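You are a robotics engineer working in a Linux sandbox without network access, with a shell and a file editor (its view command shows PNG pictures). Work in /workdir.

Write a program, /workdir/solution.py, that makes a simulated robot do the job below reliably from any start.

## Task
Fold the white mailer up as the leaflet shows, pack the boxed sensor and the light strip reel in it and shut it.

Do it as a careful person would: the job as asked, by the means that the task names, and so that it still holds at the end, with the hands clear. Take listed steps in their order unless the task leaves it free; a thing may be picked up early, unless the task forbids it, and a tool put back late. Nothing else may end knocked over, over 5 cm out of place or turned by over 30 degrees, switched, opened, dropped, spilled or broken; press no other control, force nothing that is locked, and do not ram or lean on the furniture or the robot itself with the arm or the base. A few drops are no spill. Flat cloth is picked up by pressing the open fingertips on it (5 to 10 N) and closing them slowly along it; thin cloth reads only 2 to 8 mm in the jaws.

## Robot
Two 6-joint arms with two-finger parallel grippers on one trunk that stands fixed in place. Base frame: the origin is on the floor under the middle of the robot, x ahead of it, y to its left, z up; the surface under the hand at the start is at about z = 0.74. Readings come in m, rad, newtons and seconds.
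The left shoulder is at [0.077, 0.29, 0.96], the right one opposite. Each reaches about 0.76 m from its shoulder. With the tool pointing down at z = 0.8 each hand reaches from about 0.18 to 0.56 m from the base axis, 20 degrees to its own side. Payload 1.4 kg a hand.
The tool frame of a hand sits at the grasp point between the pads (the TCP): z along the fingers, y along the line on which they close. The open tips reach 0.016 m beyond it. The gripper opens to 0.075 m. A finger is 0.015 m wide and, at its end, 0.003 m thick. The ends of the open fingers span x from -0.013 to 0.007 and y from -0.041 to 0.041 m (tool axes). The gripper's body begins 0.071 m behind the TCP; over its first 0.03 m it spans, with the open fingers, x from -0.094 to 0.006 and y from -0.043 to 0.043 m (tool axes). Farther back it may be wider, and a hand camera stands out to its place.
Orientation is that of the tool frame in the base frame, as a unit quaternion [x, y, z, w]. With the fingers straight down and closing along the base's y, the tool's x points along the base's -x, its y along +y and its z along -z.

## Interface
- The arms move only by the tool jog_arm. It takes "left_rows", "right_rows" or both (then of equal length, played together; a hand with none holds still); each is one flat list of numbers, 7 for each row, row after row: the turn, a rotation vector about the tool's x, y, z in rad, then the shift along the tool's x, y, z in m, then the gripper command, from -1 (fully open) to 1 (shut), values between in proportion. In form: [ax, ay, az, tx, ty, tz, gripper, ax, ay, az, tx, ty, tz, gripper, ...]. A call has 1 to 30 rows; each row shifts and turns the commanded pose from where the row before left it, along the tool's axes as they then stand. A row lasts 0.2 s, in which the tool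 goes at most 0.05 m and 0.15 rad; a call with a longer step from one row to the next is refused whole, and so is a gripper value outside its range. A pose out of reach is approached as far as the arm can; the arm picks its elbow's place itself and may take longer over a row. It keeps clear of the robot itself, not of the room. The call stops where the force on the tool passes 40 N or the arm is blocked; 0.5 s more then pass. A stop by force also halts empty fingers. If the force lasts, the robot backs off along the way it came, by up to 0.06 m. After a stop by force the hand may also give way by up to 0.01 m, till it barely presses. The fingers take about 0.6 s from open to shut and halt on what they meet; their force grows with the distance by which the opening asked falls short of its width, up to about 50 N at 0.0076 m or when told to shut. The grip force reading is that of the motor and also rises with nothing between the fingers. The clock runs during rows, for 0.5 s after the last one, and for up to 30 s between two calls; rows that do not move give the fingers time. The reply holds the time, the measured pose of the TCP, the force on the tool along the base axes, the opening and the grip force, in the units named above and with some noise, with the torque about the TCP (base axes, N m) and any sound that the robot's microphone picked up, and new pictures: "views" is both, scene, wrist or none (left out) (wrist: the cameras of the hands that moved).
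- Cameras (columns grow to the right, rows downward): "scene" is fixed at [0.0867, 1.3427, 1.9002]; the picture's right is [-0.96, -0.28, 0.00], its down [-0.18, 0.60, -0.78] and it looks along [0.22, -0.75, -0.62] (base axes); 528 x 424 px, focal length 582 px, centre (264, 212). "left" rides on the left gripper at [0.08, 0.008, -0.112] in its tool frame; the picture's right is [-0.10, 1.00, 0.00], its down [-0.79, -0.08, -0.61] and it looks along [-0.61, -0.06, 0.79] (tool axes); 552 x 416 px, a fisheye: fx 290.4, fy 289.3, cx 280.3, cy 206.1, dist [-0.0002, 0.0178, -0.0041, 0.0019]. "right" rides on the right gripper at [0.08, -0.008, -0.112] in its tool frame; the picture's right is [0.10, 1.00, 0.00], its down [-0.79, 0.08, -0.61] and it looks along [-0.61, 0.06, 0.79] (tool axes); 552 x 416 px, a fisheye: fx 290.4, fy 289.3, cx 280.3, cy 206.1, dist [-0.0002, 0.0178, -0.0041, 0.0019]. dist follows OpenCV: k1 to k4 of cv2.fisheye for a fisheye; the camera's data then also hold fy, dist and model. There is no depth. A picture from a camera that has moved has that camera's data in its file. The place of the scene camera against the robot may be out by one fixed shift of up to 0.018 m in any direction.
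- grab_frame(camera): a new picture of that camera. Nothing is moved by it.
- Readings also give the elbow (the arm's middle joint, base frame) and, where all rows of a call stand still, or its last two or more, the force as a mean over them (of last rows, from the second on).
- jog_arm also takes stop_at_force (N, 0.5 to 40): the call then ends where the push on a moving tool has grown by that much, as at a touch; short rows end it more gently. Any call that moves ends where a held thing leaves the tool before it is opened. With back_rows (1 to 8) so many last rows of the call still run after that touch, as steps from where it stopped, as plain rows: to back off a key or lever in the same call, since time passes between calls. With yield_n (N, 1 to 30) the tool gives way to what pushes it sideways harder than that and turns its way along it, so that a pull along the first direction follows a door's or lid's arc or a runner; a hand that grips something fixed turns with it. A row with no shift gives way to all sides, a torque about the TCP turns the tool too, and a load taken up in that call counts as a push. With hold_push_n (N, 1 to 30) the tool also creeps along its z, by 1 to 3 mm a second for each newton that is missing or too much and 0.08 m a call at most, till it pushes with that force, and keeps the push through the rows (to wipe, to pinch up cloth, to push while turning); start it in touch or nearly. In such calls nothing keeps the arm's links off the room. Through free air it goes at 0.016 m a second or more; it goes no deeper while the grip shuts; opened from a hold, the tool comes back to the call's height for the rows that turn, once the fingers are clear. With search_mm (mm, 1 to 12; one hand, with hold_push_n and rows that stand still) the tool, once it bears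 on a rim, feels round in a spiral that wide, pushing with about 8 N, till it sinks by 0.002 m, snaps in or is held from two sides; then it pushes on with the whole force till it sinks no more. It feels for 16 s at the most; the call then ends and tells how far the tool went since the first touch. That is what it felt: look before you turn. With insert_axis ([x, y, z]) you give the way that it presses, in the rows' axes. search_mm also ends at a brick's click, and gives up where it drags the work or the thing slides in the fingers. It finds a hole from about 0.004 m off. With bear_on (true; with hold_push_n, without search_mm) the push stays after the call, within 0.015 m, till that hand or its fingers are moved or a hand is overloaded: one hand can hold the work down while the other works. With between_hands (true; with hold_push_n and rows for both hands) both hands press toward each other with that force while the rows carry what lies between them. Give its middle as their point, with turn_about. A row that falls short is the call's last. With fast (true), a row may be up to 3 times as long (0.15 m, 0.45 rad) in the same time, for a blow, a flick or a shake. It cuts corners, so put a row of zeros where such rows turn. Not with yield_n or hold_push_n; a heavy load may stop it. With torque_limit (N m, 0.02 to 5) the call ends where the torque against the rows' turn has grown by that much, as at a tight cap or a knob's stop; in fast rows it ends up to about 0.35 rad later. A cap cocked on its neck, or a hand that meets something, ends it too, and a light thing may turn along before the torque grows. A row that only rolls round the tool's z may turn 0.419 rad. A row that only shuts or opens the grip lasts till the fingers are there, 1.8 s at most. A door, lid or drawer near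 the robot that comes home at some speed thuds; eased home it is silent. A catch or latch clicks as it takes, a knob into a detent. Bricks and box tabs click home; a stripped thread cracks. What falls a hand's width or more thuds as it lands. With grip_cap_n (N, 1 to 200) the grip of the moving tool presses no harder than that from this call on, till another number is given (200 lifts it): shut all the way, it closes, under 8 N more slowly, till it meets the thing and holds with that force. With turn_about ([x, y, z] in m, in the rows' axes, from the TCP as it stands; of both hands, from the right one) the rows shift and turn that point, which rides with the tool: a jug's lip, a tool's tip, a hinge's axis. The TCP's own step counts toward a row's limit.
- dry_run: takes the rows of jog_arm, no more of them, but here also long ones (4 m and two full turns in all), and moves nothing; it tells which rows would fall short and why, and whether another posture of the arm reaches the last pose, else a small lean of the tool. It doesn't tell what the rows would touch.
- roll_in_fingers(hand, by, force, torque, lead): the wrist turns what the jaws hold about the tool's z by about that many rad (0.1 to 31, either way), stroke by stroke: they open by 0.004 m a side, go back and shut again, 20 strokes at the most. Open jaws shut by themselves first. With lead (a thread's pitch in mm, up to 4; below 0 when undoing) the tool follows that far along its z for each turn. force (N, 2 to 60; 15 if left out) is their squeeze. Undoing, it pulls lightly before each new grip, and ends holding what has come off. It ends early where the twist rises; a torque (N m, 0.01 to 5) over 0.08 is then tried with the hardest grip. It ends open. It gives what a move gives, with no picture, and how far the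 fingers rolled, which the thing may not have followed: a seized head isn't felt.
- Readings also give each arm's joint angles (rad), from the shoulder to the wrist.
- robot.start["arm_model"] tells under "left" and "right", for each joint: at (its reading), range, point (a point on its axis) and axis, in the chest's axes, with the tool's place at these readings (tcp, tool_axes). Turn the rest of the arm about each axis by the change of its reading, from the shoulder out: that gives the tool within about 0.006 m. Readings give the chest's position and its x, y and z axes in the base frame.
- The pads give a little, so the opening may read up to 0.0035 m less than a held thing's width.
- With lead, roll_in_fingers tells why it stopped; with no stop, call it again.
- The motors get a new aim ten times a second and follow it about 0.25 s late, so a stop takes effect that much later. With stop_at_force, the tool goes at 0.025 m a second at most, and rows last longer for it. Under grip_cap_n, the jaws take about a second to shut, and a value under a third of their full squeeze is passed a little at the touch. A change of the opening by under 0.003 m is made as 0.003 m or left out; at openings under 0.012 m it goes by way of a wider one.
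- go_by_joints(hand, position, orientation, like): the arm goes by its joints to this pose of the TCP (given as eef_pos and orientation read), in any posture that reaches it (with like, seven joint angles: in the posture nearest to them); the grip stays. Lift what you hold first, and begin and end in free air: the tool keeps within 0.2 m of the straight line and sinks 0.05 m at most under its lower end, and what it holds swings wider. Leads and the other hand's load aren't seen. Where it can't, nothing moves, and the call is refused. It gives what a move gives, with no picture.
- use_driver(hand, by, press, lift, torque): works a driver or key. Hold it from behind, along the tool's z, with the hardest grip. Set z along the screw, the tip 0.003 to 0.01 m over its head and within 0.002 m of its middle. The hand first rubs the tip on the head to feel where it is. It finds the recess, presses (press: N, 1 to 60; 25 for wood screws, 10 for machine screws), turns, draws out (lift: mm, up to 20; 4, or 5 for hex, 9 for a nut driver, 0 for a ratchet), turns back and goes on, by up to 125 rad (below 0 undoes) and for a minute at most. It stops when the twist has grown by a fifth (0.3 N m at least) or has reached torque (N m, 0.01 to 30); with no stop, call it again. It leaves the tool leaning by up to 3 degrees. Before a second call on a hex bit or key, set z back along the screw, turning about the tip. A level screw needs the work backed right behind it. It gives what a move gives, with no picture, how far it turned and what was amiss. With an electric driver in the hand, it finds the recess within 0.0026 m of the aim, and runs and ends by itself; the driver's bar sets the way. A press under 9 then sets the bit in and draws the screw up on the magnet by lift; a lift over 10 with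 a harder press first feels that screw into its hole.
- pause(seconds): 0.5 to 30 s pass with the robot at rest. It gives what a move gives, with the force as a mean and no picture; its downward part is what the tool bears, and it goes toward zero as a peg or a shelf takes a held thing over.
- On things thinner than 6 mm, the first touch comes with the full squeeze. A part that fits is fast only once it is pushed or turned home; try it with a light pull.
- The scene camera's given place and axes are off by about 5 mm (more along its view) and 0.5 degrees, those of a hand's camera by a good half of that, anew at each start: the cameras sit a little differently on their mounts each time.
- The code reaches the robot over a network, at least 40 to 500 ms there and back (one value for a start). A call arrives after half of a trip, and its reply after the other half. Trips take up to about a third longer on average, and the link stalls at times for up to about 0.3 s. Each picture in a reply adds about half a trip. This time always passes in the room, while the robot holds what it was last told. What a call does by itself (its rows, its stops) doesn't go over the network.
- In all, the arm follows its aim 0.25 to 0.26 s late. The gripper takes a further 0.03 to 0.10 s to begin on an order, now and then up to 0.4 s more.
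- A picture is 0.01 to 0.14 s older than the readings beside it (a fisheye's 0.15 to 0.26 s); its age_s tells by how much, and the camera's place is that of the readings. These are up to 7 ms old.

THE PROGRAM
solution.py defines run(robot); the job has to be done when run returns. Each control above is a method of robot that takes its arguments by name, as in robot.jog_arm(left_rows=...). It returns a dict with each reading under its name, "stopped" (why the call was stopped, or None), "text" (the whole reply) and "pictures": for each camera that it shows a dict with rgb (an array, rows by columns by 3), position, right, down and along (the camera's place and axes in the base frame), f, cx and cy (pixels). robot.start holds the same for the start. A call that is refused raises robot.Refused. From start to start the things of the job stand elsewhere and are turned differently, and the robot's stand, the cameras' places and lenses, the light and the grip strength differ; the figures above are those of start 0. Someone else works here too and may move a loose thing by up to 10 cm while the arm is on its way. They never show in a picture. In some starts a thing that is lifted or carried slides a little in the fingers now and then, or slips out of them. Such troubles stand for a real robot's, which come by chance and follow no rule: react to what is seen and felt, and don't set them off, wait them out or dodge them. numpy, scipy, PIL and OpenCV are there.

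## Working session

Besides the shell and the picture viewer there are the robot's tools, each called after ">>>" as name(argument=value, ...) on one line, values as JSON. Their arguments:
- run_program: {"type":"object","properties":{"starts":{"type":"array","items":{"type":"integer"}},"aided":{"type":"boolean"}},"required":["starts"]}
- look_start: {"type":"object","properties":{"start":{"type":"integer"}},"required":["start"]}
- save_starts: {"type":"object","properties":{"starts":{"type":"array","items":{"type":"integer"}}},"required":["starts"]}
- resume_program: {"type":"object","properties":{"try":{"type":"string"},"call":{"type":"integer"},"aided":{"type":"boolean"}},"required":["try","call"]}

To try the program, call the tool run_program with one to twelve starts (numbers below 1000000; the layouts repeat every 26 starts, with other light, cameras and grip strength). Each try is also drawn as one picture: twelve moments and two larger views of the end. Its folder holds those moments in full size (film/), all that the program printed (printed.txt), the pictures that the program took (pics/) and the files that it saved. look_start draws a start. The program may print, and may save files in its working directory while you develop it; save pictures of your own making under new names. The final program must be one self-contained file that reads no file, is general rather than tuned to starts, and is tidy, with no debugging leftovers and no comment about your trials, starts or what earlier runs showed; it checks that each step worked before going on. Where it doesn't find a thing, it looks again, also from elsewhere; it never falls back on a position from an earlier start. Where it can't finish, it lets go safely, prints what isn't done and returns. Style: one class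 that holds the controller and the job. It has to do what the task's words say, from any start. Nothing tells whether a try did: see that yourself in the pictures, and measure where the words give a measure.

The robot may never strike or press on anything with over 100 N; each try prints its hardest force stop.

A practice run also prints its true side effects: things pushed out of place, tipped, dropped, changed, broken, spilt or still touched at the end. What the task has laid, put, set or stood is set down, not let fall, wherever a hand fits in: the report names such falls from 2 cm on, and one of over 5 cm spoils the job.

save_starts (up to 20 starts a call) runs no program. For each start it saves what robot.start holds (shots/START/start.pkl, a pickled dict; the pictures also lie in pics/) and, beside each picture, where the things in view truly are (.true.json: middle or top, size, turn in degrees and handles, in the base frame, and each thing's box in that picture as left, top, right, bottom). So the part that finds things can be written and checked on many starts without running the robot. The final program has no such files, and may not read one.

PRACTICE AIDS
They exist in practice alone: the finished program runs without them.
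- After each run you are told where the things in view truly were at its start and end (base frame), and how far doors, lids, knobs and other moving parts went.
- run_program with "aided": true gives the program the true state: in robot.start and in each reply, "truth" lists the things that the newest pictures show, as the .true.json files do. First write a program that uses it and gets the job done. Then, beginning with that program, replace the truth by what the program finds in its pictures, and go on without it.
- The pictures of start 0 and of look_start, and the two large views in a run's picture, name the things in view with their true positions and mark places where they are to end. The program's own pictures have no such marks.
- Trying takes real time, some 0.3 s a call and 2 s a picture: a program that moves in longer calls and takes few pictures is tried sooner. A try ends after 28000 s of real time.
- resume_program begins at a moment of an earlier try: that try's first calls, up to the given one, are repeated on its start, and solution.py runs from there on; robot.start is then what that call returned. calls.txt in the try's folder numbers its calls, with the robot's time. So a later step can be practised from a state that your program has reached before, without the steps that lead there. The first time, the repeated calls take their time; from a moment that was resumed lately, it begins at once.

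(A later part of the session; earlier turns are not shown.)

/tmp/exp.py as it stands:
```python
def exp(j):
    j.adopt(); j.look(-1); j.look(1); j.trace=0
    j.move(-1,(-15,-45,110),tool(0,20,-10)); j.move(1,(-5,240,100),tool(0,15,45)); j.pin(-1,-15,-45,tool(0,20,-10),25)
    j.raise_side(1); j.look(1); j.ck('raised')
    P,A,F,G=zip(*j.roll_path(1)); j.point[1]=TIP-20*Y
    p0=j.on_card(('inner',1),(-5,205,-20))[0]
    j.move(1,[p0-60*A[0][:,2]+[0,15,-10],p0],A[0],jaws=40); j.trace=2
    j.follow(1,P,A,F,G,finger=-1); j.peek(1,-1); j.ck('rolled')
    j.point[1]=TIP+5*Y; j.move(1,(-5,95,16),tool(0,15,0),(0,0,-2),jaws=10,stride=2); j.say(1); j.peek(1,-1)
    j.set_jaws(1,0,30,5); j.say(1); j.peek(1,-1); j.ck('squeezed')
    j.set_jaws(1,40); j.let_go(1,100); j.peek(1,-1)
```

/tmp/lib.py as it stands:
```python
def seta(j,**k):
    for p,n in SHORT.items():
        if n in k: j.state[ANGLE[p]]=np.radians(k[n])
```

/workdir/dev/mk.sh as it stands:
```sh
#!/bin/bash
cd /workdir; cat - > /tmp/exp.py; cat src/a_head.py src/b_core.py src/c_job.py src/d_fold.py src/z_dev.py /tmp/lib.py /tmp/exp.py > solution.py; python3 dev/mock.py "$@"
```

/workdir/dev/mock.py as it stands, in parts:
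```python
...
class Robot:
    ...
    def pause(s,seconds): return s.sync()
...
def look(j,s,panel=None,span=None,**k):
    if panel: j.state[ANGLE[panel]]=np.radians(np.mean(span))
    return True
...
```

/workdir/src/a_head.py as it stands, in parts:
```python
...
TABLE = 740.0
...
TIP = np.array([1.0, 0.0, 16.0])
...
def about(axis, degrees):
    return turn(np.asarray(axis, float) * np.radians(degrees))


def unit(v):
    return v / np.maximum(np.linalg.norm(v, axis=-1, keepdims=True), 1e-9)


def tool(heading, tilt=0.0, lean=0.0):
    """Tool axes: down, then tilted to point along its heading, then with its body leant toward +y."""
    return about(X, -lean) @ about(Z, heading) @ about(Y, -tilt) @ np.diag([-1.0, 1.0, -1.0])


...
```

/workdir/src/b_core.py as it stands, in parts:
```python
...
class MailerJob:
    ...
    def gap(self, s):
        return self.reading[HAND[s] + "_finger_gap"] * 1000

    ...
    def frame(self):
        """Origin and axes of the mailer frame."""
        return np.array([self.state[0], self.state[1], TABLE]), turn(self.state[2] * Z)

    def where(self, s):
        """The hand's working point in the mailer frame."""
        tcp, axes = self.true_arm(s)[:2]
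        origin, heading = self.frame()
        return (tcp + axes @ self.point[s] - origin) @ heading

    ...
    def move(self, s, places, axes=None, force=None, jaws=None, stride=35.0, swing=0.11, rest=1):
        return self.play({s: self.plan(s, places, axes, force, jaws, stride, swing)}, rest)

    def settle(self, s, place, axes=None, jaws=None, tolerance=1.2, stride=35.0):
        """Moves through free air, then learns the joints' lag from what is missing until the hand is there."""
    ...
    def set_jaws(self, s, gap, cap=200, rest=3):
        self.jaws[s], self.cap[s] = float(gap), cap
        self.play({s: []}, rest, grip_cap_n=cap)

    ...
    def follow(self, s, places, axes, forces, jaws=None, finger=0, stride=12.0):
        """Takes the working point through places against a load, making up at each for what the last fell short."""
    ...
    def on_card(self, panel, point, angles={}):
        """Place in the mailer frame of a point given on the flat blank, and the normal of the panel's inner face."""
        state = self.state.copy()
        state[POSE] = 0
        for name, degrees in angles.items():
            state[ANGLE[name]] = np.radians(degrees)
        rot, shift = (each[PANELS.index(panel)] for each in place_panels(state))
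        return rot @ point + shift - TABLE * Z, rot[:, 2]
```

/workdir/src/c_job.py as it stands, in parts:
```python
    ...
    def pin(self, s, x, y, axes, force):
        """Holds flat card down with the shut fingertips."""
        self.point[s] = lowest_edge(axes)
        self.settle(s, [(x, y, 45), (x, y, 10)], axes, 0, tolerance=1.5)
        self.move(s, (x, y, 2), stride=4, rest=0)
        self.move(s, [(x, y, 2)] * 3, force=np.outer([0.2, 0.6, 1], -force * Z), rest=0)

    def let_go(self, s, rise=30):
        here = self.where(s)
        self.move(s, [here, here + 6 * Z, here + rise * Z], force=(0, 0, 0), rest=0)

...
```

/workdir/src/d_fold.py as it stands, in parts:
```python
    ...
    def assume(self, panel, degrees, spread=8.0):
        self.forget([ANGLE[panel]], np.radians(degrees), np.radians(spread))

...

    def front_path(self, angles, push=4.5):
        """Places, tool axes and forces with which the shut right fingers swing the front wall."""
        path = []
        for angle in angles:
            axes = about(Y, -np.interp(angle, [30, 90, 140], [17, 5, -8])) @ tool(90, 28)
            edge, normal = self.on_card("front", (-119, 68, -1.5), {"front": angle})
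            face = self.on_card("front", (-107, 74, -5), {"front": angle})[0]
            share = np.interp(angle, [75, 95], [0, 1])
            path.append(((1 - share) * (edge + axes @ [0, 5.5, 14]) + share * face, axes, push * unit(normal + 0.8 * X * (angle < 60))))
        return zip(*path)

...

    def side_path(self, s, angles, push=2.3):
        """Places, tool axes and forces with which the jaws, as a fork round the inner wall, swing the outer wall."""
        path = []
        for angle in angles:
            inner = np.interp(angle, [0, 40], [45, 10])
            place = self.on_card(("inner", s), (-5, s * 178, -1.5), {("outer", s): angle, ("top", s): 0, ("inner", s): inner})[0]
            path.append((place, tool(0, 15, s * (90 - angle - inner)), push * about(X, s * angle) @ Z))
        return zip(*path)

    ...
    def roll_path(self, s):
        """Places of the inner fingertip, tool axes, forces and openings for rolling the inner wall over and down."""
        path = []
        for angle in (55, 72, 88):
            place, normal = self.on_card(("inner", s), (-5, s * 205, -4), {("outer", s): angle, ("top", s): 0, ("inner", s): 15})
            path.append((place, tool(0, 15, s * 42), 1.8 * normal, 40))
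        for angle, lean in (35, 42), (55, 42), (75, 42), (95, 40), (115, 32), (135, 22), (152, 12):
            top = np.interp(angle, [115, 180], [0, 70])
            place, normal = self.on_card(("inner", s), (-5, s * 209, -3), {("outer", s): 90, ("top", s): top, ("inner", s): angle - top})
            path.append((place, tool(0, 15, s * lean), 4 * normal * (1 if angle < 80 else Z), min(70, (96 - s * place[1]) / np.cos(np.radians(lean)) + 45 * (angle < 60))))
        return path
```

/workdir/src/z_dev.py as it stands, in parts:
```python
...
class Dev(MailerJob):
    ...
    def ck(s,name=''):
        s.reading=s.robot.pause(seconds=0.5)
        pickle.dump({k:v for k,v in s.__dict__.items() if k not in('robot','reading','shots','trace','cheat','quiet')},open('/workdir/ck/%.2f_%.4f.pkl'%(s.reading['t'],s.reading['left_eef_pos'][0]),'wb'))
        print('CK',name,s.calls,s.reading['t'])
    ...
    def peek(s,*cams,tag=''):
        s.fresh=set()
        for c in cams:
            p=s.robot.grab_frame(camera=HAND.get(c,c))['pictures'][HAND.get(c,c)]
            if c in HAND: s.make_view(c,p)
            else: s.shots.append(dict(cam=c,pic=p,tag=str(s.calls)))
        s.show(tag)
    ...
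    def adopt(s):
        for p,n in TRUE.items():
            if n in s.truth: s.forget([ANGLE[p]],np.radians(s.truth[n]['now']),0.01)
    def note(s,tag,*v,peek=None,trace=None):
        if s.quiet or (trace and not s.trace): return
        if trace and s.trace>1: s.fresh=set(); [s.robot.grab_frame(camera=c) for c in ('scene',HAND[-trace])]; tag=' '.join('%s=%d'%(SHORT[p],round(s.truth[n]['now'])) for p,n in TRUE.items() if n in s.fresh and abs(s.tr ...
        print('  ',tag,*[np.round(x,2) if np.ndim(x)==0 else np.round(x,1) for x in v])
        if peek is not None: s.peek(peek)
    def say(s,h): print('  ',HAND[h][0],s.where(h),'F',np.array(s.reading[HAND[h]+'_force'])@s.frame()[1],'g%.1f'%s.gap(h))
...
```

View /tmp/m.png

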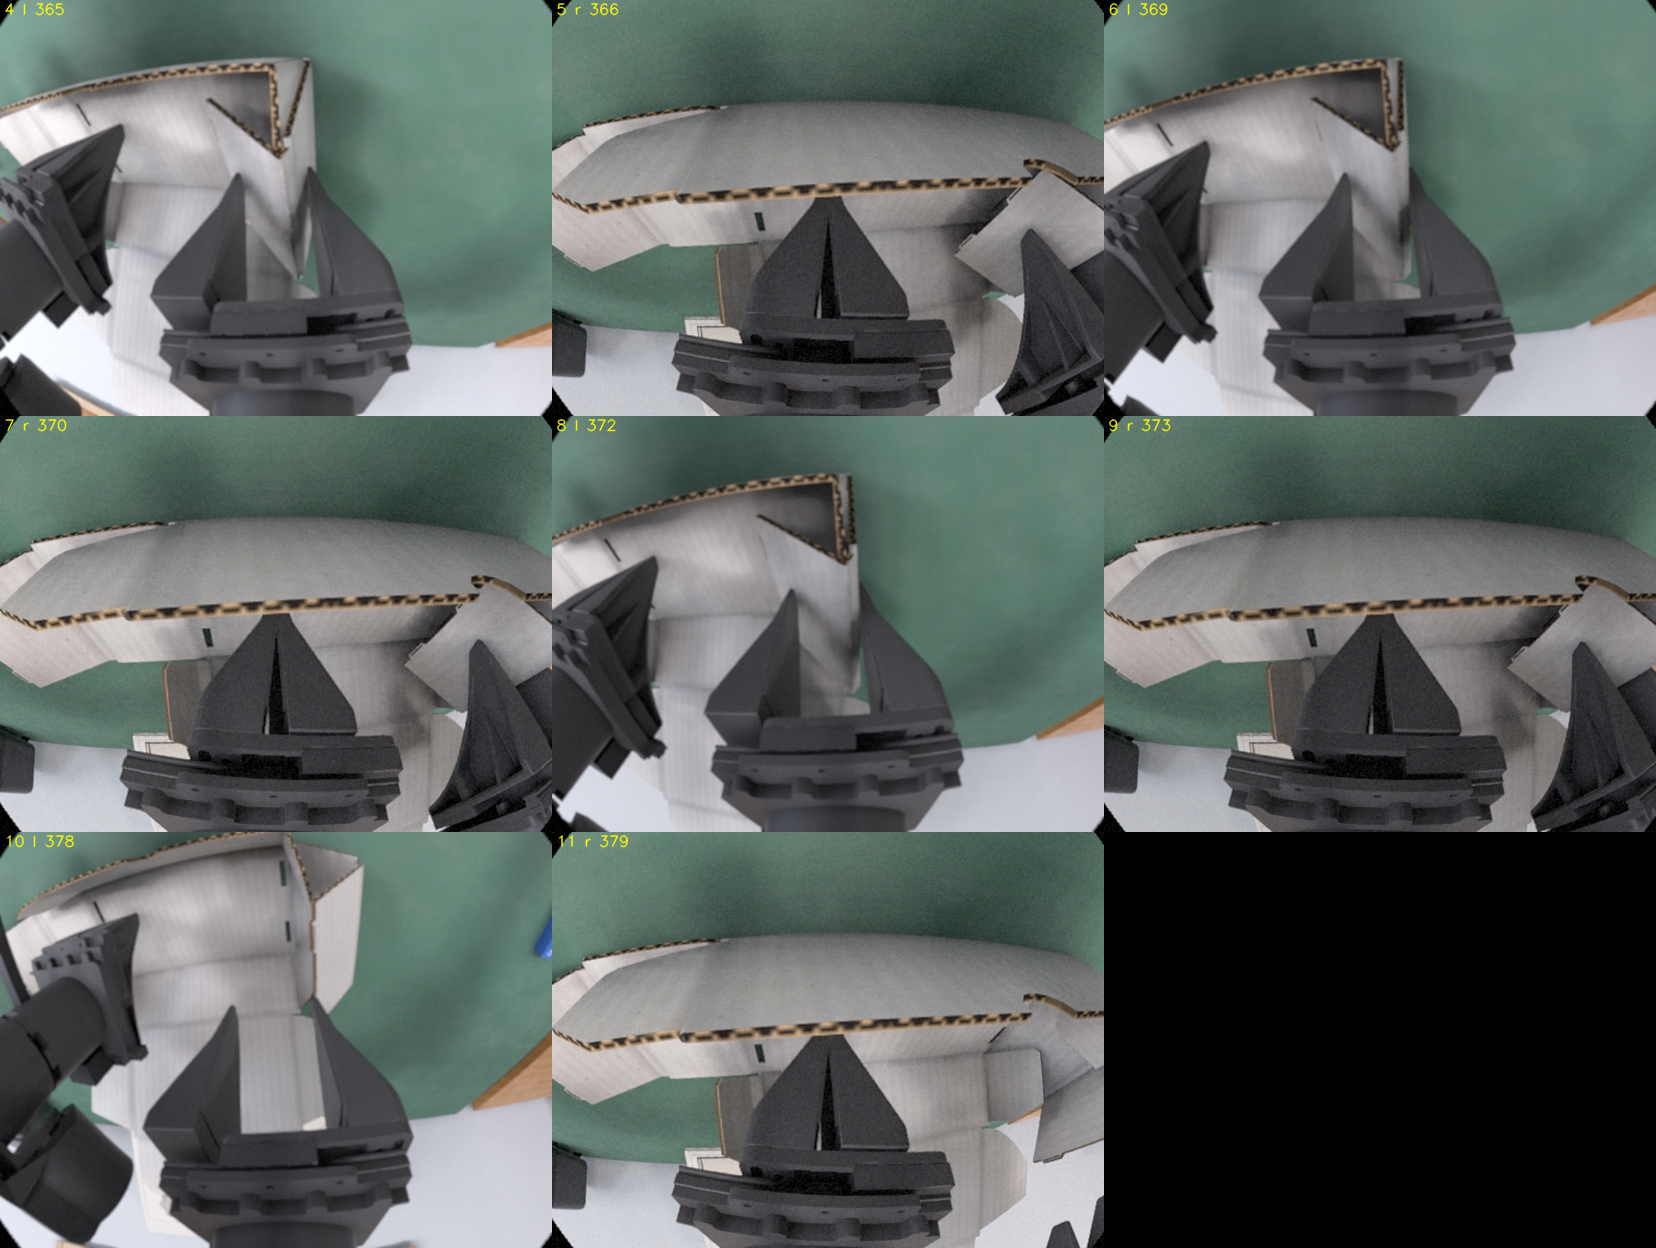

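```bash
cd /workdir; cat dev/mock.py | head -70; dev/mk.sh ck295.1 <<'E'
def exp(j):
    j.adopt(); j.look(-1); j.trace=0
    def path(angles,push):
        out=[]
        for a,p in zip(angles,np.broadcast_to(push,len(angles))):
            pl,n=j.on_card('front',(-108,-25,-3),{'front':a}); out.append((pl,tool(0,25),p*n))
        return zip(*out)
    j.point[-1]=TIP
    def cyc(angles,push,hold):
        P,A,F=path([60],0); j.move(-1,[P[0]+[-10,0,40],P[0]],A[0],(0,0,0),0)
        j.follow(-1,*path(angles,push)); j.peek(-1,1,tag='peak'); j.say(-1)
        for h in hold: j.robot.pause(seconds=h)
        if hold: j.peek(-1,1,tag='held')
        j.follow(-1,*path([125,100,70],0.5)); j.move(-1,j.where(-1)+[-10,0,50],force=(0,0,0)); j.peek(-1,1,tag='set')
    cyc([80,100,120,135,148,160],[2,3,4,6,10,14],[])
    cyc([80,100,120,135,148,160,168],[2,3,4,6,10,16,22],[])
    cyc([80,100,120,135,148,160,168],[2,3,4,6,10,16,22],[30])
    cyc([80,100,120,135,148,160,168],[2,3,4,6,10,16,22],[30,30,30])
    j.robot.pause(seconds=30); j.peek(-1,1,tag='later')
E
```

```text
"""kinematic stand-in with clearance checks. usage: mock.py START | mock.py ckTIME"""
import pickle,json,sys,os,io,contextlib,numpy as np,glob,inspect,warnings
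from scipy.spatial import cKDTree, Delaunay
warnings.simplefilter('ignore')
os.chdir('/tmp')
G={}; exec(compile(open('/workdir/solution.py').read(),'solution.py','exec'),G); globals().update({k:v for k,v in G.items() if not k.startswith('__')})
arg=sys.argv[1] if len(sys.argv)>1 else '11'
cache={}
def cloud(gap):
    g=int(gap/8)*8
    if g not in cache:
        P=[]
        for part in hand_parts(g):
            d=part[:,None]+(part[None]-part[:,None])*np.linspace(0,1,9)[:,None,None,None]; P.append(d.reshape(-1,3))
        P=np.vstack(P); cache[g]=P[np.unique(np.round(P/5),axis=0,return_index=True)[1]]
    return cache[g]
FL=np.argwhere(LABELS[::3,::3]>=0)*3; FK=LABELS[FL[:,0],FL[:,1]]; FP=np.c_[FL-300,0*FK]
rep={}
def body(s,tcp,R,gap):
    q=inverse(s,tcp,R)[0]; P=forward(s,q)[2]; w=tcp+R@[-44,0,-166.3]
    links=np.vstack([np.linspace(P[2],P[3],8),np.linspace(P[3],w,3)])
    return cloud(gap)@R.T+tcp,links
def check(j,s,others):
    st=[f.function for f in inspect.stack(0) if f.filename=='solution.py' and f.function not in('order','rows_to','plan','move','settle','play','follow','<dictcomp>','run')]
    ln=[f.lineno for f in inspect.stack(0) if f.function=='exp']
    key='%s:%s %s'%(ln[0]-L0 if ln else '','/'.join(st[-2::-1][-2:]),HAND[s][0]); tcp,R=j.aim[s]; C,L=body(s,tcp,R,j.jaws[s]); far=C[cloud(j.jaws[s])[:,2]<-12]
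    C2,L2=body(-s,*j.aim[-s],j.jaws[-s]); T=cKDTree(C2)
    rots,sh=place_panels(j.state); W=np.einsum('nij,nj->ni',rots[FK],FP)+sh[FK]; up=W[:,2]>748
    A=np.vstack([C,L]); r=np.r_[np.zeros(len(C)),np.full(len(L),35)]
    trunk=(np.linalg.norm(np.maximum(np.c_[A[:,0]-155,abs(A[:,1])-200,A[:,2]-860],0),axis=1)-r).min()
    v=dict(ik=inverse(s,tcp,R)[1]*100,table=far[:,2].min()-740,trunk=trunk,hand=min(T.query(C)[0].min(),T.query(L)[0].min()-35,cKDTree(L2).query(C)[0].min()-35,cKDTree(L2).query(L)[0].min()-70))
    tc,Rc=others[:2]; Cc,Lc=body(s,tc,Rc,j.jaws[s]); A=np.vstack([Cc,Lc])
    v['cmdtrunk']=(np.linalg.norm(np.maximum(np.c_[A[:,0]-155,abs(A[:,1])-200,A[:,2]-860],0),axis=1)-np.r_[np.zeros(len(Cc)),np.full(len(Lc),35)]).min()
    v['cmdik']=inverse(s,tc,Rc)[1]*100
    Cd,Ld=body(-s,*j.command[-s],j.jaws[-s]); v['cmdhand']=min(T.query(Cc)[0].min(),cKDTree(Cd).query(Cc)[0].min(),cKDTree(Ld).query(Lc)[0].min()-70)
    if up.any():
        d,i=cKDTree(W[up]).query(far)
        for k in set(FK[up][i[d<8]]): v[SHORT[PANELS[k]]]=d[FK[up][i]==k].min()
    for k,x in v.items():
        if x<dict(ik=8,table=6,trunk=15,hand=20,cmdtrunk=15,cmdhand=15,cmdik=1).get(k,6): rep.setdefault(key,{})[k]=min(x,rep.get(key,{}).get(k,99))
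L0=[i for i,l in enumerate(open('/workdir/solution.py')) if l.startswith('def exp')][0]
class Robot:
    class Refused(Exception): pass
    def __init__(s):
        s.start=pickle.load(open('/workdir/shots/%s/start.pkl'%(11 if arg[:2]=='ck' else arg),'rb')); s.s=dict(s.start); s.s['text']=''; s.s['stopped']=None
        if arg[:2]=='ck':
            f=max(glob.glob('/workdir/ck/%s*'%arg[2:]),key=os.path.getmtime); s.start['t']=float(f[12:].split('_')[0]); s.start['left_eef_pos']=[float(f[12:-4].split('_')[1]),0,1]
    def sync(s):
        j=s.j
        for h in HAND:
            q=inverse(h,*j.aim[h])[0]; p,R=forward(h,q-j.joint_error(h,q,j.rising[h],j.state))[:2]
            s.s[HAND[h]+'_eef_pos']=list(p/1000); s.s[HAND[h]+'_orientation']=list(Rotation.from_matrix(R).as_quat()); s.s[HAND[h]+'_finger_gap']=max(j.jaws[h],65*(j.cap[h]<100 and j.jaws[h]==0))/1000
        return dict(s.s)
    def jog_arm(s,**k):
        assert len({len(v) for n,v in k.items() if 'rows' in n})==1
        for h in HAND.values():
            if h+'_rows' in k: r=np.reshape(k[h+'_rows'],(-1,7)); assert 0<len(r)<=30 and abs(r[:,6]).max()<=1
        s.s['t']+=0.7+0.2*len(r); return s.sync()
    def pause(s,seconds): return s.sync()
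    def grab_frame(s,camera): return dict(s.s)
r=Robot(); Dev=G['Dev']; rt=Dev.order
def rows_to(j,s,q,g):
    o=rt(j,s,q,g); check(j,s,o); return o
def survey(j):
    m=[t for c in('scene','left','right') for t in json.load(open('/workdir/shots/%s/pics/000_%s.true.json'%(arg,c)))['things'] if t['name']=='white mailer'][0]
    j.play({s:j.plan(s,*j.in_base((330,s*170,300),tool(0,20))) for s in HAND}); j.state[:3]=m['centre'][0]*1000,m['centre'][1]*1000,np.radians(m['yaw']+90); return True
def look(j,s,panel=None,span=None,**k):
    if panel: j.state[ANGLE[panel]]=np.radians(np.mean(span))
    return True
Dev.note=lambda *a,**k:None; Dev.settle=lambda j,s,p,axes=None,jaws=None,tolerance=0,stride=35.:j.move(s,p,axes,(0,0,0),jaws,stride); Dev.order=rows_to; Dev.survey=survey; Dev.look=look; Dev.ck=Dev.peek=Dev.adopt=lambda *a,**k:None; G['MOCK']=True
15:cyc r trunk=0 cmdtrunk=0
16:cyc r trunk=0 cmdtrunk=0
17:cyc r trunk=0 cmdtrunk=0
18:cyc r trunk=0 cmdtrunk=0
mock t=57
```

>>> resume_program(try="040", call=210, aided=true)

```text
refused: try: one of 031_start11, 032_start11, 033_start11, 034_start11, 035_start11, 036_start11, 037_start11, 038_start11, 039_start11, 040_start11, 041_start11, 042_start11
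```

```bash
cd /workdir; sed -i 's/out.append((pl,tool(0,25),p\*n))/out.append((pl,about(Y,-np.interp(a,[60,140],[8,-3]))@tool(90,20),p*n))/; s/(-108,-25,-3)/(-108,0,-4)/' /tmp/exp.py; cp /tmp/exp.py /tmp/e2.py; dev/mk.sh ck295.1 < /tmp/e2.py
```

```text
mock t=54
```

>>> resume_program(try="040_start11", call=210, aided=true)

```text
start 11: the program ran to its end; ended at 501 s after 75 calls; force stops 1, the hardest at 97 N; side effects: kit mailer left side is still touched; picture: runs/043_start11/film.png
truly, at the start (base frame, m): white mailer middle [0.413, 0.002, 0.741], turned -74.0 degrees; boxed sensor middle [0.352, 0.436, 0.749], turned -175.0 degrees; white mailer inside top [0.417, 0.003, 0.743], turned -74.0 degrees; light strip reel middle [0.461, -0.386, 0.748], turned -156.0 degrees; white mailer right front ear middle [0.36, -0.132, 0.741], turned to -0.0 degrees (shut 90.0, open 0.0); white mailer right outer wall middle [0.447, -0.118, 0.741], turned to -0.0 degrees (shut 90.0, open 0.0); white mailer right wall top middle [0.456, -0.152, 0.741], turned to 0.0 degrees (shut 90.0, open 0.0); white mailer right inner wall middle [0.465, -0.185, 0.741], turned to 0.0 degrees (shut 90.0, open 0.0); white mailer left inner wall middle [0.361, 0.189, 0.741], turned to 0.0 degrees (shut 90.0, open 0.0); white mailer left wall top middle [0.37, 0.156, 0.741], turned to 0.0 degrees (shut 90.0, open 0.0); white mailer front wall middle [0.329, -0.021, 0.741], turned to 0.0 degrees (shut 90.0, open 0.0); white mailer left outer wall middle [0.379, 0.123, 0.741], turned to -0.0 degrees (shut 90.0, open 0.0); white mailer left front ear middle [0.299, 0.09, 0.741], turned to -0.0 degrees (shut 90.0, open 0.0); white mailer left back ear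 middle [0.466, 0.136, 0.741], turned to 0.0 degrees (shut 90.0, open 0.0); white mailer right back ear middle [0.527, -0.085, 0.741], turned to 0.0 degrees (shut 90.0, open 0.0); white mailer back wall middle [0.498, 0.026, 0.741], turned to -0.0 degrees (shut 90.0, open 0.0)
truly, at the end (base frame, m): white mailer middle [0.43, 0.009, 0.742], turned -71.0 degrees; boxed sensor middle [0.352, 0.436, 0.749], turned -175.0 degrees; white mailer inside top [0.434, 0.011, 0.743], turned -71.0 degrees; light strip reel middle [0.461, -0.386, 0.748], turned -156.0 degrees; white mailer left wall top middle [0.377, 0.16, 0.742], turned to 0.6 degrees (shut 90.0, open 0.0); white mailer left inner wall middle [0.366, 0.191, 0.753], turned to 20.3 degrees (shut 90.0, open 0.0); white mailer left outer wall middle [0.389, 0.127, 0.741], turned to -0.0 degrees (shut 90.0, open 0.0); white mailer left front ear middle [0.332, 0.097, 0.771], turned to -3.4 degrees (shut 90.0, open 0.0); white mailer left back ear middle [0.453, 0.139, 0.771], turned to -0.9 degrees (shut 90.0, open 0.0); white mailer front wall middle [0.372, -0.011, 0.772], turned to 80.2 degrees (shut 90.0, open 0.0); white mailer left lid wing middle [0.474, 0.136, 0.857], turned to 3.4 degrees (shut 90.0, open 0.0); white mailer right front ear middle [0.409, -0.12, 0.771], turned to -3.4 degrees (shut 90.0, open 0.0); white mailer back wall middle [0.491, 0.031, 0.772], turned to 75.8 degrees (shut 90.0, open 0.0); white mailer lid middle [0.51, 0.037, 0.856], turned to 0.8 degrees (shut 90.0, open 0.0); white mailer right outer wall middle [0.471, -0.108, 0.741], turned to -0.0 degrees (shut 90.0, open 0.0); white mailer tuck flap middle [0.528, 0.044, 0.937], turned to 0.1 degrees (shut 90.0, open 0.0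)
truly, parts that move: white mailer right front ear turns from 90 (shut) to 0 (open) degrees: -0 at the start, -11.9 to -0 on the way, -3.4 at the end; white mailer right outer wall turns from 90 (shut) to 0 (open) degrees: -0 at the start, -0 to 0.6 on the way, -0 at the end; white mailer right wall top turns from 90 (shut) to 0 (open) degrees: 0 at the start, 0 to 1.2 on the way, 0.7 at the end; white mailer right inner wall turns from 90 (shut) to 0 (open) degrees: 0 at the start, 0 to 0 on the way, 0 at the end; white mailer left inner wall turns from 90 (shut) to 0 (open) degrees: 0 at the start, 0 to 20.3 on the way, 20.3 at the end; white mailer left wall top turns from 90 (shut) to 0 (open) degrees: 0 at the start, 0 to 0.6 on the way, 0.6 at the end; white mailer front wall turns from 90 (shut) to 0 (open) degrees: 0 at the start, 0 to 143.8 on the way, 80.2 at the end; white mailer left outer wall turns from 90 (shut) to 0 (open) degrees: -0 at the start, -0.1 to 1.4 on the way, -0 at the end
  #0 look F=71(71) B=78(78) LID=1(1) Lfe=-1(-1) Lbe=-1(0) Li=20(20) Lw=3(3) Rfe=-1(-1) | 385 3 3.5 d [-1.7 -3.9] -0.5 
  #2 peak F=144 B=78 LID=1 Lfe=-12 Lbe=-1 Li=20 Lw=3 Rfe=-12 Rbe=-1 | 385 3 3.5 d [-1.7 -3.9] -0.5 
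   r [-17.8  -0.   34. ] F [-8.3 -2.  21.5] g0.0
  #4 set F=80 B=78 LID=1 Lfe=-4 Lbe=-1 Li=20 Lw=3 Rfe=-4 | 385 3 3.5 d [-1.7 -3.9] -0.5 
  #6 peak F=80 B=78 LID=1 Lfe=-4 Lbe=-1 Li=20 Lw=3 Rfe=-4 Rbe=-1 | 385 3 3.5 d [-1.7 -3.9] -0.5 
   r [-15.  -10.    4.4] F [-4.5 -2.7 12. ] g0.0
  #8 set F=67 B=78 LID=1 Lfe=-4 Lbe=-1 Li=20 Lw=3 Rfe=-4 | 385 3 3.5 d [-1.7 -3.9] -0.5 
   !! 249 ['stopped in row 1 (right hand): the force on the tool passed its limit at 97 N (the readings are from after the stop); the commanded pose is now the 
  #10 peak F=80 B=78 LID=1 Lfe=-3 Lbe=-1 Li=20 Lw=3 Rfe=-3 Rbe=-1 | 385 3 3.5 d [-1.7 -3.9] -0.5 
   r [ -8.  -12.5   3.4] F [-1.7  0.   5.8] g0.0
  #12 held F=80 B=78 LID=1 Lfe=-3 Lbe=-1 Li=20 Lw=3 Rfe=-3 Rbe=-1 | 385 3 3.5 d [-1.7 -3.9] -0.5 
  #14 set F=65 B=78 LID=1 Lfe=-3 Lbe=-1 Li=20 Lw=3 Rfe=-3 | 385 3 3.5 d [-2.7 -4.9] -0.5 
  #16 peak F=111 B=76 LID=1 Lfe=-3 Lbe=-1 Li=20 Lw=3 Rfe=-3 Rbe=-1 | 385 3 3.5 d [44.3  6.1] 15.5 
   r [-15.1  -7.5   1.8] F [-3.7 -1.  10.4] g0.0
  #18 held F=111 B=76 LID=1 Lfe=-3 Lbe=-1 Li=20 Lw=3 Rfe=-3 Rbe=-1 | 385 3 3.5 d [45.3  6.1] 15.5 
  #20 set F=80 B=76 LID=1 Lfe=-3 Lbe=-1 Li=20 Lw=3 Rfe=-3 | 385 3 3.5 d [45.3  6.1] 15.5 
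  #22 later F=80 B=76 LID=1 Lfe=-3 Lbe=-1 Li=20 Lw=3 Rfe=-3 | 385 3 3.5 d [45.3  6.1] 15.5
```

```bash
cd /workdir; dev/mk.sh ck295.1 <<'E'
def exp(j):
    j.adopt(); j.look(-1); j.trace=0
    def path(angles,push):
        out=[]
        for a,p in zip(angles,np.broadcast_to(push,len(angles))):
            pl,n=j.on_card('front',(-106,40,-4),{'front':a}); out.append((pl,about(Y,-np.interp(a,[60,140],[8,-3]))@tool(90,20),p*n))
        return zip(*out)
    j.point[-1]=TIP
    def cyc(angles,push,hold):
        P,A,F=path([58],0); j.move(-1,[P[0]+[-10,0,40],P[0]],A[0],(0,0,0),0)
        j.follow(-1,*path(angles,push)); j.peek(1,tag='peak'); j.say(-1)
        for h in hold: j.robot.pause(seconds=h)
        if hold: j.peek(1,tag='held')
        j.follow(-1,*path([125,100,70],0.5)); j.move(-1,j.where(-1)+[-10,0,50],force=(0,0,0)); j.peek(1,tag='set')
    cyc([80,100,120,135,145,150],[2,3,4,6,10,12],[])
    cyc([80,100,120,135,145,150],[2,3,4,6,10,12],[])
    cyc([80,100,120,135,145,150],[2,3,4,6,10,12],[30])
    cyc([80,100,120,135,145,150],[2,3,4,6,10,12],[30,30,30])
    cyc([80,100,120,135,145,150,155],[2,3,4,6,10,16,24],[])
    j.robot.pause(seconds=30); j.peek(1,tag='later')
E
```

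```text
mock t=64
```

>>> resume_program(try="040_start11", call=210, aided=true)

```text
start 11: the program ran to its end; ended at 508 s after 75 calls; force stops 0; side effects: kit mailer left side is still touched; picture: runs/044_start11/film.png
truly, at the start (base frame, m): white mailer middle [0.413, 0.002, 0.741], turned -74.0 degrees; boxed sensor middle [0.352, 0.436, 0.749], turned -175.0 degrees; white mailer inside top [0.417, 0.003, 0.743], turned -74.0 degrees; light strip reel middle [0.461, -0.386, 0.748], turned -156.0 degrees; white mailer right front ear middle [0.36, -0.132, 0.741], turned to -0.0 degrees (shut 90.0, open 0.0); white mailer right outer wall middle [0.447, -0.118, 0.741], turned to -0.0 degrees (shut 90.0, open 0.0); white mailer right wall top middle [0.456, -0.152, 0.741], turned to 0.0 degrees (shut 90.0, open 0.0); white mailer right inner wall middle [0.465, -0.185, 0.741], turned to 0.0 degrees (shut 90.0, open 0.0); white mailer left inner wall middle [0.361, 0.189, 0.741], turned to 0.0 degrees (shut 90.0, open 0.0); white mailer left wall top middle [0.37, 0.156, 0.741], turned to 0.0 degrees (shut 90.0, open 0.0); white mailer front wall middle [0.329, -0.021, 0.741], turned to 0.0 degrees (shut 90.0, open 0.0); white mailer left outer wall middle [0.379, 0.123, 0.741], turned to -0.0 degrees (shut 90.0, open 0.0); white mailer left front ear middle [0.299, 0.09, 0.741], turned to -0.0 degrees (shut 90.0, open 0.0); white mailer left back ear middle [0.466, 0.136, 0.741], turned to 0.0 degrees (shut 90.0, open 0.0); white mailer right back ear middle [0.527, -0.085, 0.741], turned to 0.0 degrees (shut 90.0, open 0.0); white mailer back wall middle [0.498, 0.026, 0.741], turned to -0.0 degrees (shut 90.0,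 open 0.0)
truly, at the end (base frame, m): white mailer middle [0.384, -0.001, 0.742], turned -86.0 degrees; boxed sensor middle [0.352, 0.436, 0.749], turned -175.0 degrees; white mailer inside top [0.388, -0.001, 0.743], turned -86.0 degrees; light strip reel middle [0.461, -0.386, 0.748], turned -156.0 degrees; white mailer left wall top middle [0.374, 0.158, 0.741], turned to 0.7 degrees (shut 90.0, open 0.0); white mailer left inner wall middle [0.372, 0.19, 0.753], turned to 20.3 degrees (shut 90.0, open 0.0); white mailer left outer wall middle [0.376, 0.123, 0.741], turned to -0.1 degrees (shut 90.0, open 0.0); white mailer left front ear middle [0.309, 0.104, 0.773], turned to -36.2 degrees (shut 90.0, open 0.0); white mailer left back ear middle [0.44, 0.117, 0.771], turned to -0.9 degrees (shut 90.0, open 0.0); white mailer front wall middle [0.33, -0.005, 0.773], turned to 94.9 degrees (shut 90.0, open 0.0); white mailer left lid wing middle [0.456, 0.109, 0.858], turned to 3.4 degrees (shut 90.0, open 0.0); white mailer lid middle [0.464, 0.004, 0.857], turned to 1.0 degrees (shut 90.0, open 0.0); white mailer right front ear middle [0.323, -0.116, 0.773], turned to -36.2 degrees (shut 90.0, open 0.0); white mailer back wall middle [0.447, 0.003, 0.772], turned to 77.9 degrees (shut 90.0, open 0.0); white mailer tuck flap middle [0.48, 0.005, 0.938], turned to 0.1 degrees (shut 90.0, open 0.0); white mailer right outer wall middle [0.392, -0.126, 0.742], turned to -0.0 degrees (shut 90.0, open 0.0)
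truly, parts that move: white mailer right front ear turns from 90 (shut) to 0 (open) degrees: -0 at the start, -68.5 to -0 on the way, -36.2 at the end; white mailer right outer wall turns from 90 (shut) to 0 (open) degrees: -0 at the start, -0 to -0 on the way, -0 at the end; white mailer right wall top turns from 90 (shut) to 0 (open) degrees: 0 at the start, 0 to 0 on the way, 0 at the end; white mailer right inner wall turns from 90 (shut) to 0 (open) degrees: 0 at the start, 0 to 0 on the way, 0 at the end; white mailer left inner wall turns from 90 (shut) to 0 (open) degrees: 0 at the start, 0 to 20.3 on the way, 20.3 at the end; white mailer left wall top turns from 90 (shut) to 0 (open) degrees: 0 at the start, 0 to 0.7 on the way, 0.7 at the end; white mailer front wall turns from 90 (shut) to 0 (open) degrees: 0 at the start, 0 to 159.6 on the way, 94.9 at the end; white mailer left outer wall turns from 90 (shut) to 0 (open) degrees: -0 at the start, -0.1 to -0 on the way, -0.1 at the end
  #0 look F=71(71) B=78(78) LID=1(1) Lfe=-1(-1) Lbe=-1(0) Li=20(20) Lw=3(3) Rfe=-1(-1) | 385 3 3.5 d [-1.7 -3.9] -0.5 
  #1 peak F=142 B=78 LID=1 Lfe=-9 Lbe=-1 Li=20 Lw=3 Rfe=-9 Rbe=-1 | 385 3 3.5 d [-1.7 -3.9] -0.5 
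   r [-19.9  40.1  34.4] F [-7.5 -0.9 14.8] g0.0
  #2 set F=79 B=78 LID=1 Lbe=-1 Li=20 Lw=3 | 385 3 3.5 d [-1.7 -3.9] -0.5 
  #3 peak F=142 B=78 LID=1 Lfe=-10 Lbe=-1 Li=20 Lw=3 Rfe=-9 Rbe=-1 | 385 3 3.5 d [-1.7 -3.9] -0.5 
   r [-19.8  39.6  34.5] F [-7.9 -1.7 14.5] g0.0
  #4 set F=81 B=78 LID=1 Lbe=-1 Li=20 Lw=3 | 385 3 3.5 d [-1.7 -3.9] -0.5 
  #5 peak F=142 B=78 LID=1 Lfe=-10 Lbe=-1 Li=20 Lw=3 Rfe=-9 Rbe=-1 | 385 3 3.5 d [-1.7 -3.9] -0.5 
   r [-20.6  40.   33.9] F [-9.2 -1.3 14.3] g0.0
  #6 held F=160 B=78 LID=1 Lfe=-68 Lbe=-1 Li=20 Lw=3 Rfe=-68 Rbe=-1 | 385 3 3.5 d [-1.7 -3.9] -0.5 
  #7 set F=95 B=78 LID=1 Lfe=-36 Lbe=-1 Li=20 Lw=3 Rfe=-36 | 385 3 3.5 d [-1.7 -3.9] -0.5 
  #8 peak F=151 B=78 LID=1 Lfe=-41 Lbe=-1 Li=20 Lw=3 Rfe=-41 Rbe=-1 | 385 3 3.5 d [-1.7 -3.9] -0.5 
   r [-17.   37.4  28.2] F [-6.4 -0.4  7.3] g0.0
  #9 held F=158 B=78 LID=1 Lfe=-64 Lbe=-1 Li=20 Lw=3 Rfe=-64 Rbe=-1 | 385 3 3.5 d [-0.7 -3.9] 0.5 
  #10 set F=95 B=78 LID=1 Lfe=-36 Lbe=-1 Li=20 Lw=3 Rfe=-36 | 385 3 3.5 d [-0.7 -3.9] 0.5 
  #11 peak F=156 B=78 LID=1 Lfe=-52 Lbe=-1 Li=20 Lw=3 Rfe=-52 Rbe=-1 | 385 3 3.5 d [-0.7 -3.9] 0.5 
   r [-15.1  36.4  23. ] F [-9.8 -1.1 18.7] g0.0
  #12 set F=95 B=78 LID=1 Lfe=-36 Lbe=-1 Li=20 Lw=3 Rfe=-36 | 385 3 3.5 d [-0.7 -3.9] 0.5 
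  #13 later F=95 B=78 LID=1 Lfe=-36 Lbe=-1 Li=20 Lw=3 Rfe=-36 | 385 3 3.5 d [-0.7 -3.9] 0.5
```

```bash
cd /workdir; python3 - <<'E'
import re
b=open('src/b_core.py').read()
b=b.replace('''and the normal of the panel's inner face."""''','''and the panel's axes (z: its inner face)."""''').replace("return rot @ point + shift - TABLE * Z, rot[:, 2]","return rot @ point + shift - TABLE * Z, rot")
open('src/b_core.py','w').write(b)
d=open('src/d_fold.py').read()
a=d.index('    def front_path'); z=d.index('    def side_path')
d=d[:a]+'''    def front_path(self, angles, push=None):
        """Places, tool axes and forces with which the shut right fingers swing the front wall."""
        path = []
        for angle in angles:
            axes = about(Y, -np.interp(angle, [30, 90, 140], [17, 5, -8])) @ tool(90, 28)
            edge, card = self.on_card("front", (-119, 68, -1.5), {"front": angle})
            face = self.on_card("front", (-106, 68, -5), {"front": angle})[0]
            share, force = np.interp(angle, [75, 95], [0, 1]), push or np.interp(angle, [120, 150], [4.5, 12])
            path.append(((1 - share) * (edge + axes @ [0, 5.5, 14]) + share * face, axes, force * unit(card[:, 2] + 0.8 * X * (angle < 60))))
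        return zip(*path)

    def raise_front(self):
        places, axes, forces = self.front_path([self.angle("front"), 24, 34, 46, 60, 74, 88, 104, 120, 134, 144, 150])
        self.point[-1] = TIP
        self.settle(-1, [places[0] + [-10, 0, 50], places[0] + [-10, 0, 3]], axes[0], 0)
        self.follow(-1, places, axes, forces, stride=6)
        self.note("peak", peek=1)
        self.follow(-1, *self.front_path([125, 100, 72], push=1))
        self.assume("front", 80)
        self.move(-1, [self.where(-1) + [-10, 0, 50], (-60, -30, 130)], force=(0, 0, 0))

    def back_ear_path(self, s, angles, push=2.5):
        """Places, tool axes and forces with which shut fingers swing a back ear in."""
        path = []
        for angle in angles:
            share = np.clip(angle / 135, 0, 1)
            place, card = self.on_card(("back ear", s), (71, s * 130, -7), {("back ear", s): angle})
            path.append((place, tool(s * 15 * share, 38 * share, s * (43 - 15 * share)), push * card[:, 2]))
        return zip(*path)

    def fold_back_ear(self, s):
        places, axes, forces = self.back_ear_path(s, [0, 20, 42, 64, 86, 106, 124, 140, 152])
        clear = places[0] - 12 * unit(forces[0])
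        self.point[s] = TIP
        self.move(s, clear - 70 * axes[0][:, 2] + 30 * Z, axes[0], (0, 0, 0), 0)
        self.settle(s, [clear - 30 * axes[0][:, 2], clear], tolerance=2)
        self.follow(s, places[1:], axes[1:], forces[1:])
        self.note("peak", peek=s)
        self.follow(s, *self.back_ear_path(s, [125, 98, 70], push=0.5))
        self.assume(("back ear", s), 78)
        self.move(s, self.where(s) - 90 * self.frame()[1].T @ self.aim[s][1][:, 2], force=(0, 0, 0))

    def front_ear_path(self, s, angles, wall=None):
        """Places and tool axes of jaws that hold a front ear from above."""
        path = []
        for angle in angles:
            place, card = self.on_card(("front ear", s), (-93, s * 124, 0), {("front ear", s): angle, "front": wall or self.angle("front")})
            path.append((place, card @ np.c_[-s * Y, -s * Z, X]))
        return zip(*path)

    def fold_front_ear(self, s):
        (place, _), (_, axes) = self.front_ear_path(s, [self.angle(("front ear", s)) + 5, 25])
        self.point[s] = TIP
        self.move(s, place - 70 * axes[:, 2], axes, (0, 0, 0), 45)
        self.settle(s, place, tolerance=2.5)
        self.set_jaws(s, 0, 20, 5)
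        self.note("gap", self.gap(s))
        self.move(s, *self.front_ear_path(s, range(30, 160, 18)), swing=0.14, rest=4)
        self.note("peak", peek=-s)
        self.move(s, *self.front_ear_path(s, [135, 115]), swing=0.14, rest=0)
        self.move(s, *self.front_ear_path(s, [100, 85], 88), swing=0.14)
        self.assume(("front ear", s), 83)
        self.set_jaws(s, 30)
        self.move(s, self.where(s) + 60 * Z)

'''+d[z:]
d=d.replace('''            place, normal = self.on_card(("inner", s), (-5, s * 205, -4)''','''            place, card = self.on_card(("inner", s), (-5, s * 205, -4)''').replace("1.8 * normal","1.8 * card[:, 2]").replace('''            place, normal = self.on_card(("inner", s), (-5, s * 209''','''            place, card = self.on_card(("inner", s), (-5, s * 209''').replace("4 * normal *","4 * card[:, 2] *")
open('src/d_fold.py','w').write(d)
E
dev/mk.sh ck262.0 <<'E'
def exp(j):
    j.adopt(); j.look(-1); j.look(1); j.trace=0
    j.move(-1,(-100,-60,130),tool(60,20)); j.move(1,(-10,170,120),tool(0,10,30),jaws=0)
    j.pin(1,-15,149,tool(0,12,32),26); j.raise_front(); j.look(-1); j.ck('front')
    j.move(-1,(0,-200,150),tool(0,10,-30)); j.look(-1)
    j.fold_back_ear(-1); j.look(-1); j.fold_front_ear(-1); j.look(-1); j.look(1); j.ck('right ears')
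    j.let_go(1,80); j.move(-1,(-15,-150,110),tool(0,12,-32),jaws=0); j.pin(-1,-15,-149,tool(0,12,-32),26); j.look(1)
    j.fold_back_ear(1); j.look(1); j.fold_front_ear(1); j.look(1); j.look(-1); j.ck('left ears')
E
```

```text
4:raise_front r trunk=1 cmdtrunk=1
6:fold_back_ear r Rbe=4 Rw=1 LID=6
6:fold_front_ear r Rw=4
8:fold_back_ear l Lw=1 Lbe=3 LID=6
8:fold_front_ear l Lw=2
mock t=112
```

>>> resume_program(try="040_start11", call=181, aided=true)

```text
start 11: the program ran to its end; ended at 397 s after 108 calls; force stops 0; side effects: kit mailer right side is still touched; picture: runs/045_start11/film.png
truly, at the start (base frame, m): white mailer middle [0.413, 0.002, 0.741], turned -74.0 degrees; boxed sensor middle [0.352, 0.436, 0.749], turned -175.0 degrees; white mailer inside top [0.417, 0.003, 0.743], turned -74.0 degrees; light strip reel middle [0.461, -0.386, 0.748], turned -156.0 degrees; white mailer right front ear middle [0.36, -0.132, 0.741], turned to -0.0 degrees (shut 90.0, open 0.0); white mailer right outer wall middle [0.447, -0.118, 0.741], turned to -0.0 degrees (shut 90.0, open 0.0); white mailer right wall top middle [0.456, -0.152, 0.741], turned to 0.0 degrees (shut 90.0, open 0.0); white mailer right inner wall middle [0.465, -0.185, 0.741], turned to 0.0 degrees (shut 90.0, open 0.0); white mailer left inner wall middle [0.361, 0.189, 0.741], turned to 0.0 degrees (shut 90.0, open 0.0); white mailer left wall top middle [0.37, 0.156, 0.741], turned to 0.0 degrees (shut 90.0, open 0.0); white mailer front wall middle [0.329, -0.021, 0.741], turned to 0.0 degrees (shut 90.0, open 0.0); white mailer left outer wall middle [0.379, 0.123, 0.741], turned to -0.0 degrees (shut 90.0, open 0.0); white mailer left front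 ear middle [0.299, 0.09, 0.741], turned to -0.0 degrees (shut 90.0, open 0.0); white mailer left back ear middle [0.466, 0.136, 0.741], turned to 0.0 degrees (shut 90.0, open 0.0); white mailer right back ear middle [0.527, -0.085, 0.741], turned to 0.0 degrees (shut 90.0, open 0.0); white mailer back wall middle [0.498, 0.026, 0.741], turned to -0.0 degrees (shut 90.0, open 0.0)
truly, at the end (base frame, m): white mailer middle [0.376, 0.0, 0.742], turned -85.0 degrees; boxed sensor middle [0.352, 0.436, 0.749], turned -175.0 degrees; white mailer inside top [0.38, 0.0, 0.743], turned -85.0 degrees; light strip reel middle [0.461, -0.386, 0.748], turned -156.0 degrees; white mailer right wall top middle [0.391, -0.159, 0.742], turned to 1.3 degrees (shut 90.0, open 0.0); white mailer right inner wall middle [0.394, -0.191, 0.753], turned to 20.5 degrees (shut 90.0, open 0.0); white mailer right outer wall middle [0.388, -0.125, 0.741], turned to -0.1 degrees (shut 90.0, open 0.0); white mailer right front ear middle [0.345, -0.096, 0.777], turned to 85.0 degrees (shut 90.0, open 0.0); white mailer left front ear middle [0.328, 0.088, 0.777], turned to 84.6 degrees (shut 90.0, open 0.0); white mailer right back ear middle [0.434, -0.094, 0.779], turned to 70.4 degrees (shut 90.0, open 0.0); white mailer left back ear middle [0.414, 0.098, 0.78], turned to 80.8 degrees (shut 90.0, open 0.0); white mailer left outer wall middle [0.364, 0.124, 0.742], turned to 0.2 degrees (shut 90.0, open 0.0); white mailer left lid wing middle [0.473, 0.115, 0.848], turned to 3.4 degrees (shut 90.0, open 0.0); white mailer front wall middle [0.312, -0.006, 0.772], turned to 76.3 degrees (shut 90.0, open 0.0); white mailer left wall top middle [0.361, 0.159, 0.742], turned to 0.9 degrees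 (shut 90.0, open 0.0); white mailer left inner wall middle [0.358, 0.191, 0.753], turned to 20.1 degrees (shut 90.0, open 0.0)
truly, parts that move: white mailer right front ear turns from 90 (shut) to 0 (open) degrees: -0 at the start, -7.2 to 156.1 on the way, 85 at the end; white mailer right outer wall turns from 90 (shut) to 0 (open) degrees: -0 at the start, -0.1 to 5 on the way, -0.1 at the end; white mailer right wall top turns from 90 (shut) to 0 (open) degrees: 0 at the start, 0 to 1.3 on the way, 1.3 at the end; white mailer right inner wall turns from 90 (shut) to 0 (open) degrees: 0 at the start, 0 to 20.6 on the way, 20.5 at the end; white mailer left inner wall turns from 90 (shut) to 0 (open) degrees: 0 at the start, 0 to 20.3 on the way, 20.1 at the end; white mailer left wall top turns from 90 (shut) to 0 (open) degrees: 0 at the start, 0 to 1 on the way, 0.9 at the end; white mailer front wall turns from 90 (shut) to 0 (open) degrees: 0 at the start, 0 to 140.9 on the way, 76.3 at the end; white mailer left outer wall turns from 90 (shut) to 0 (open) degrees: -0 at the start, -0.1 to 2.1 on the way, 0.2 at the end
  #0 look F=17(18) B=78(78) LID=1(1) Lbe=-1(-1) Li=20(20) Lw=3(3) Rfe=1(1) | 381 1 3.2 d [ 0.1 -2.5] -0.2 
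  #1 look F=17(17) B=78(78) LID=1(1) Lbe=-1(-1) Li=20(20) Lw=3(3) Rfe=1(1) | 380 1 3.1 d [ 0.6 -2.2] -0.1 
   peak
  #2  F=141 B=78 LID=1 Lfe=-7 Lbe=-1 Li=20 Lw=3 Rfe=-7 Rbe=-1 | 380 1 3.1 d [ 2.6 -2.2] -0.1 
  #3 look F=76(78) B=78(78) LID=1(1) Lbe=-1(-1) Li=20(20) Lw=3(3) | 380 0 4.1 d [ 3. -1.] -1.1 
CK front 213 296.6
  #4 look F=76(77) B=78(78) Lbe=-1(-1) Li=20(20) Lw=3(3) Rt=1(1) Ri=21(21) | 383 3 3.2 d [ 0. -4.] -0.2 
   peak
  #5  F=76 B=71 Lbe=-1 Lt=1 Li=20 Rbe=139 Rt=1 | 383 3 3.2 d [ 0. -5.] -0.2 
  #6 look F=76(76) B=71(77) Lbe=-1(-1) Lt=1(0) Li=20(20) Lw=3(3) Rbe=70(71) Rt=1(2) Ri=21(21) | 380 3 3.8 d [ 2.9 -4.5] -0.8 
   gap 2.3
   peak
  #7  F=75 B=71 Lbe=-1 Lt=1 Li=20 Rfe=156 Rbe=70 Rt=1 Ri=21 | 380 3 3.8 d [ 1.9 -4.5] -0.8 
  #8 look F=76(78) B=71(70) LID=1(1) Lbe=-1(-1) Lt=1(1) Li=20(20) Rfe=85(87) Rbe=70(71) Rt=1(1) | 378 -1 3.4 d [ 4.1 -0.6] -0.4 
  #9 LOOKFAIL F=76 B=71 LID=1 Lbe=-1 Lt=1 Li=20 Rfe=85 Rbe=70 Rt=1 | 378 -1 3.4 d [ 4.1 -0.6] -0.4 
   again False [377.9  -1.4] 3.4
CK right ears 250 345.2
  #11 look F=76(78) B=71(71) Lbe=-1(-1) Lt=1(1) Li=20(20) Lw=3(3) Rfe=85(85) Rbe=70(70) Rt=1(1) Ri=21(21) | 383 1 3.2 d [-0.8 -3.3] -0.2 
   peak
  #12  F=76 B=62 Lbe=158 Lt=1 Lw=3 Rfe=85 Rbe=70 Rt=1 Ri=21 | 383 1 3.2 d [-5.8 -2.3] 1.8 
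  #13 look F=76(76) B=64(70) Lbe=81(81) Lt=1(1) Li=20(21) Lw=3(3) Rfe=85(85) Rbe=70(70) Rt=1(1) Ri=21(20) | 377 3 5.6 d [ 0.2 -4. ] -0.6 
   gap 2.5
   peak
  #14  F=76 B=64 Lfe=155 Lbe=81 Lt=1 Li=20 Rfe=85 Rbe=70 Rt=1 Ri=21 | 377 3 5.6 d [-0.8 -3. ] -0.6 
  #15 look F=76(78) B=64(63) Lfe=85(86) Lbe=81(81) Lt=1(1) Li=20(20) Lw=3(3) Rfe=85(85) Rbe=70(71) Rt=1(1) Ri=20(21) | 373 2 5.5 d [ 3.4 -2.2] -0.5 
  #16 look F=76(76) B=64(64) Lfe=85(85) Lbe=81(81) Lt=1(1) Li=20(20) Lw=3(3) Rfe=85(85) Rbe=70(70) Rt=1(1) Ri=20(21) | 371 -1 6.0 d [4.9 0.9] -1.0 
CK left ears 289 396.6
```

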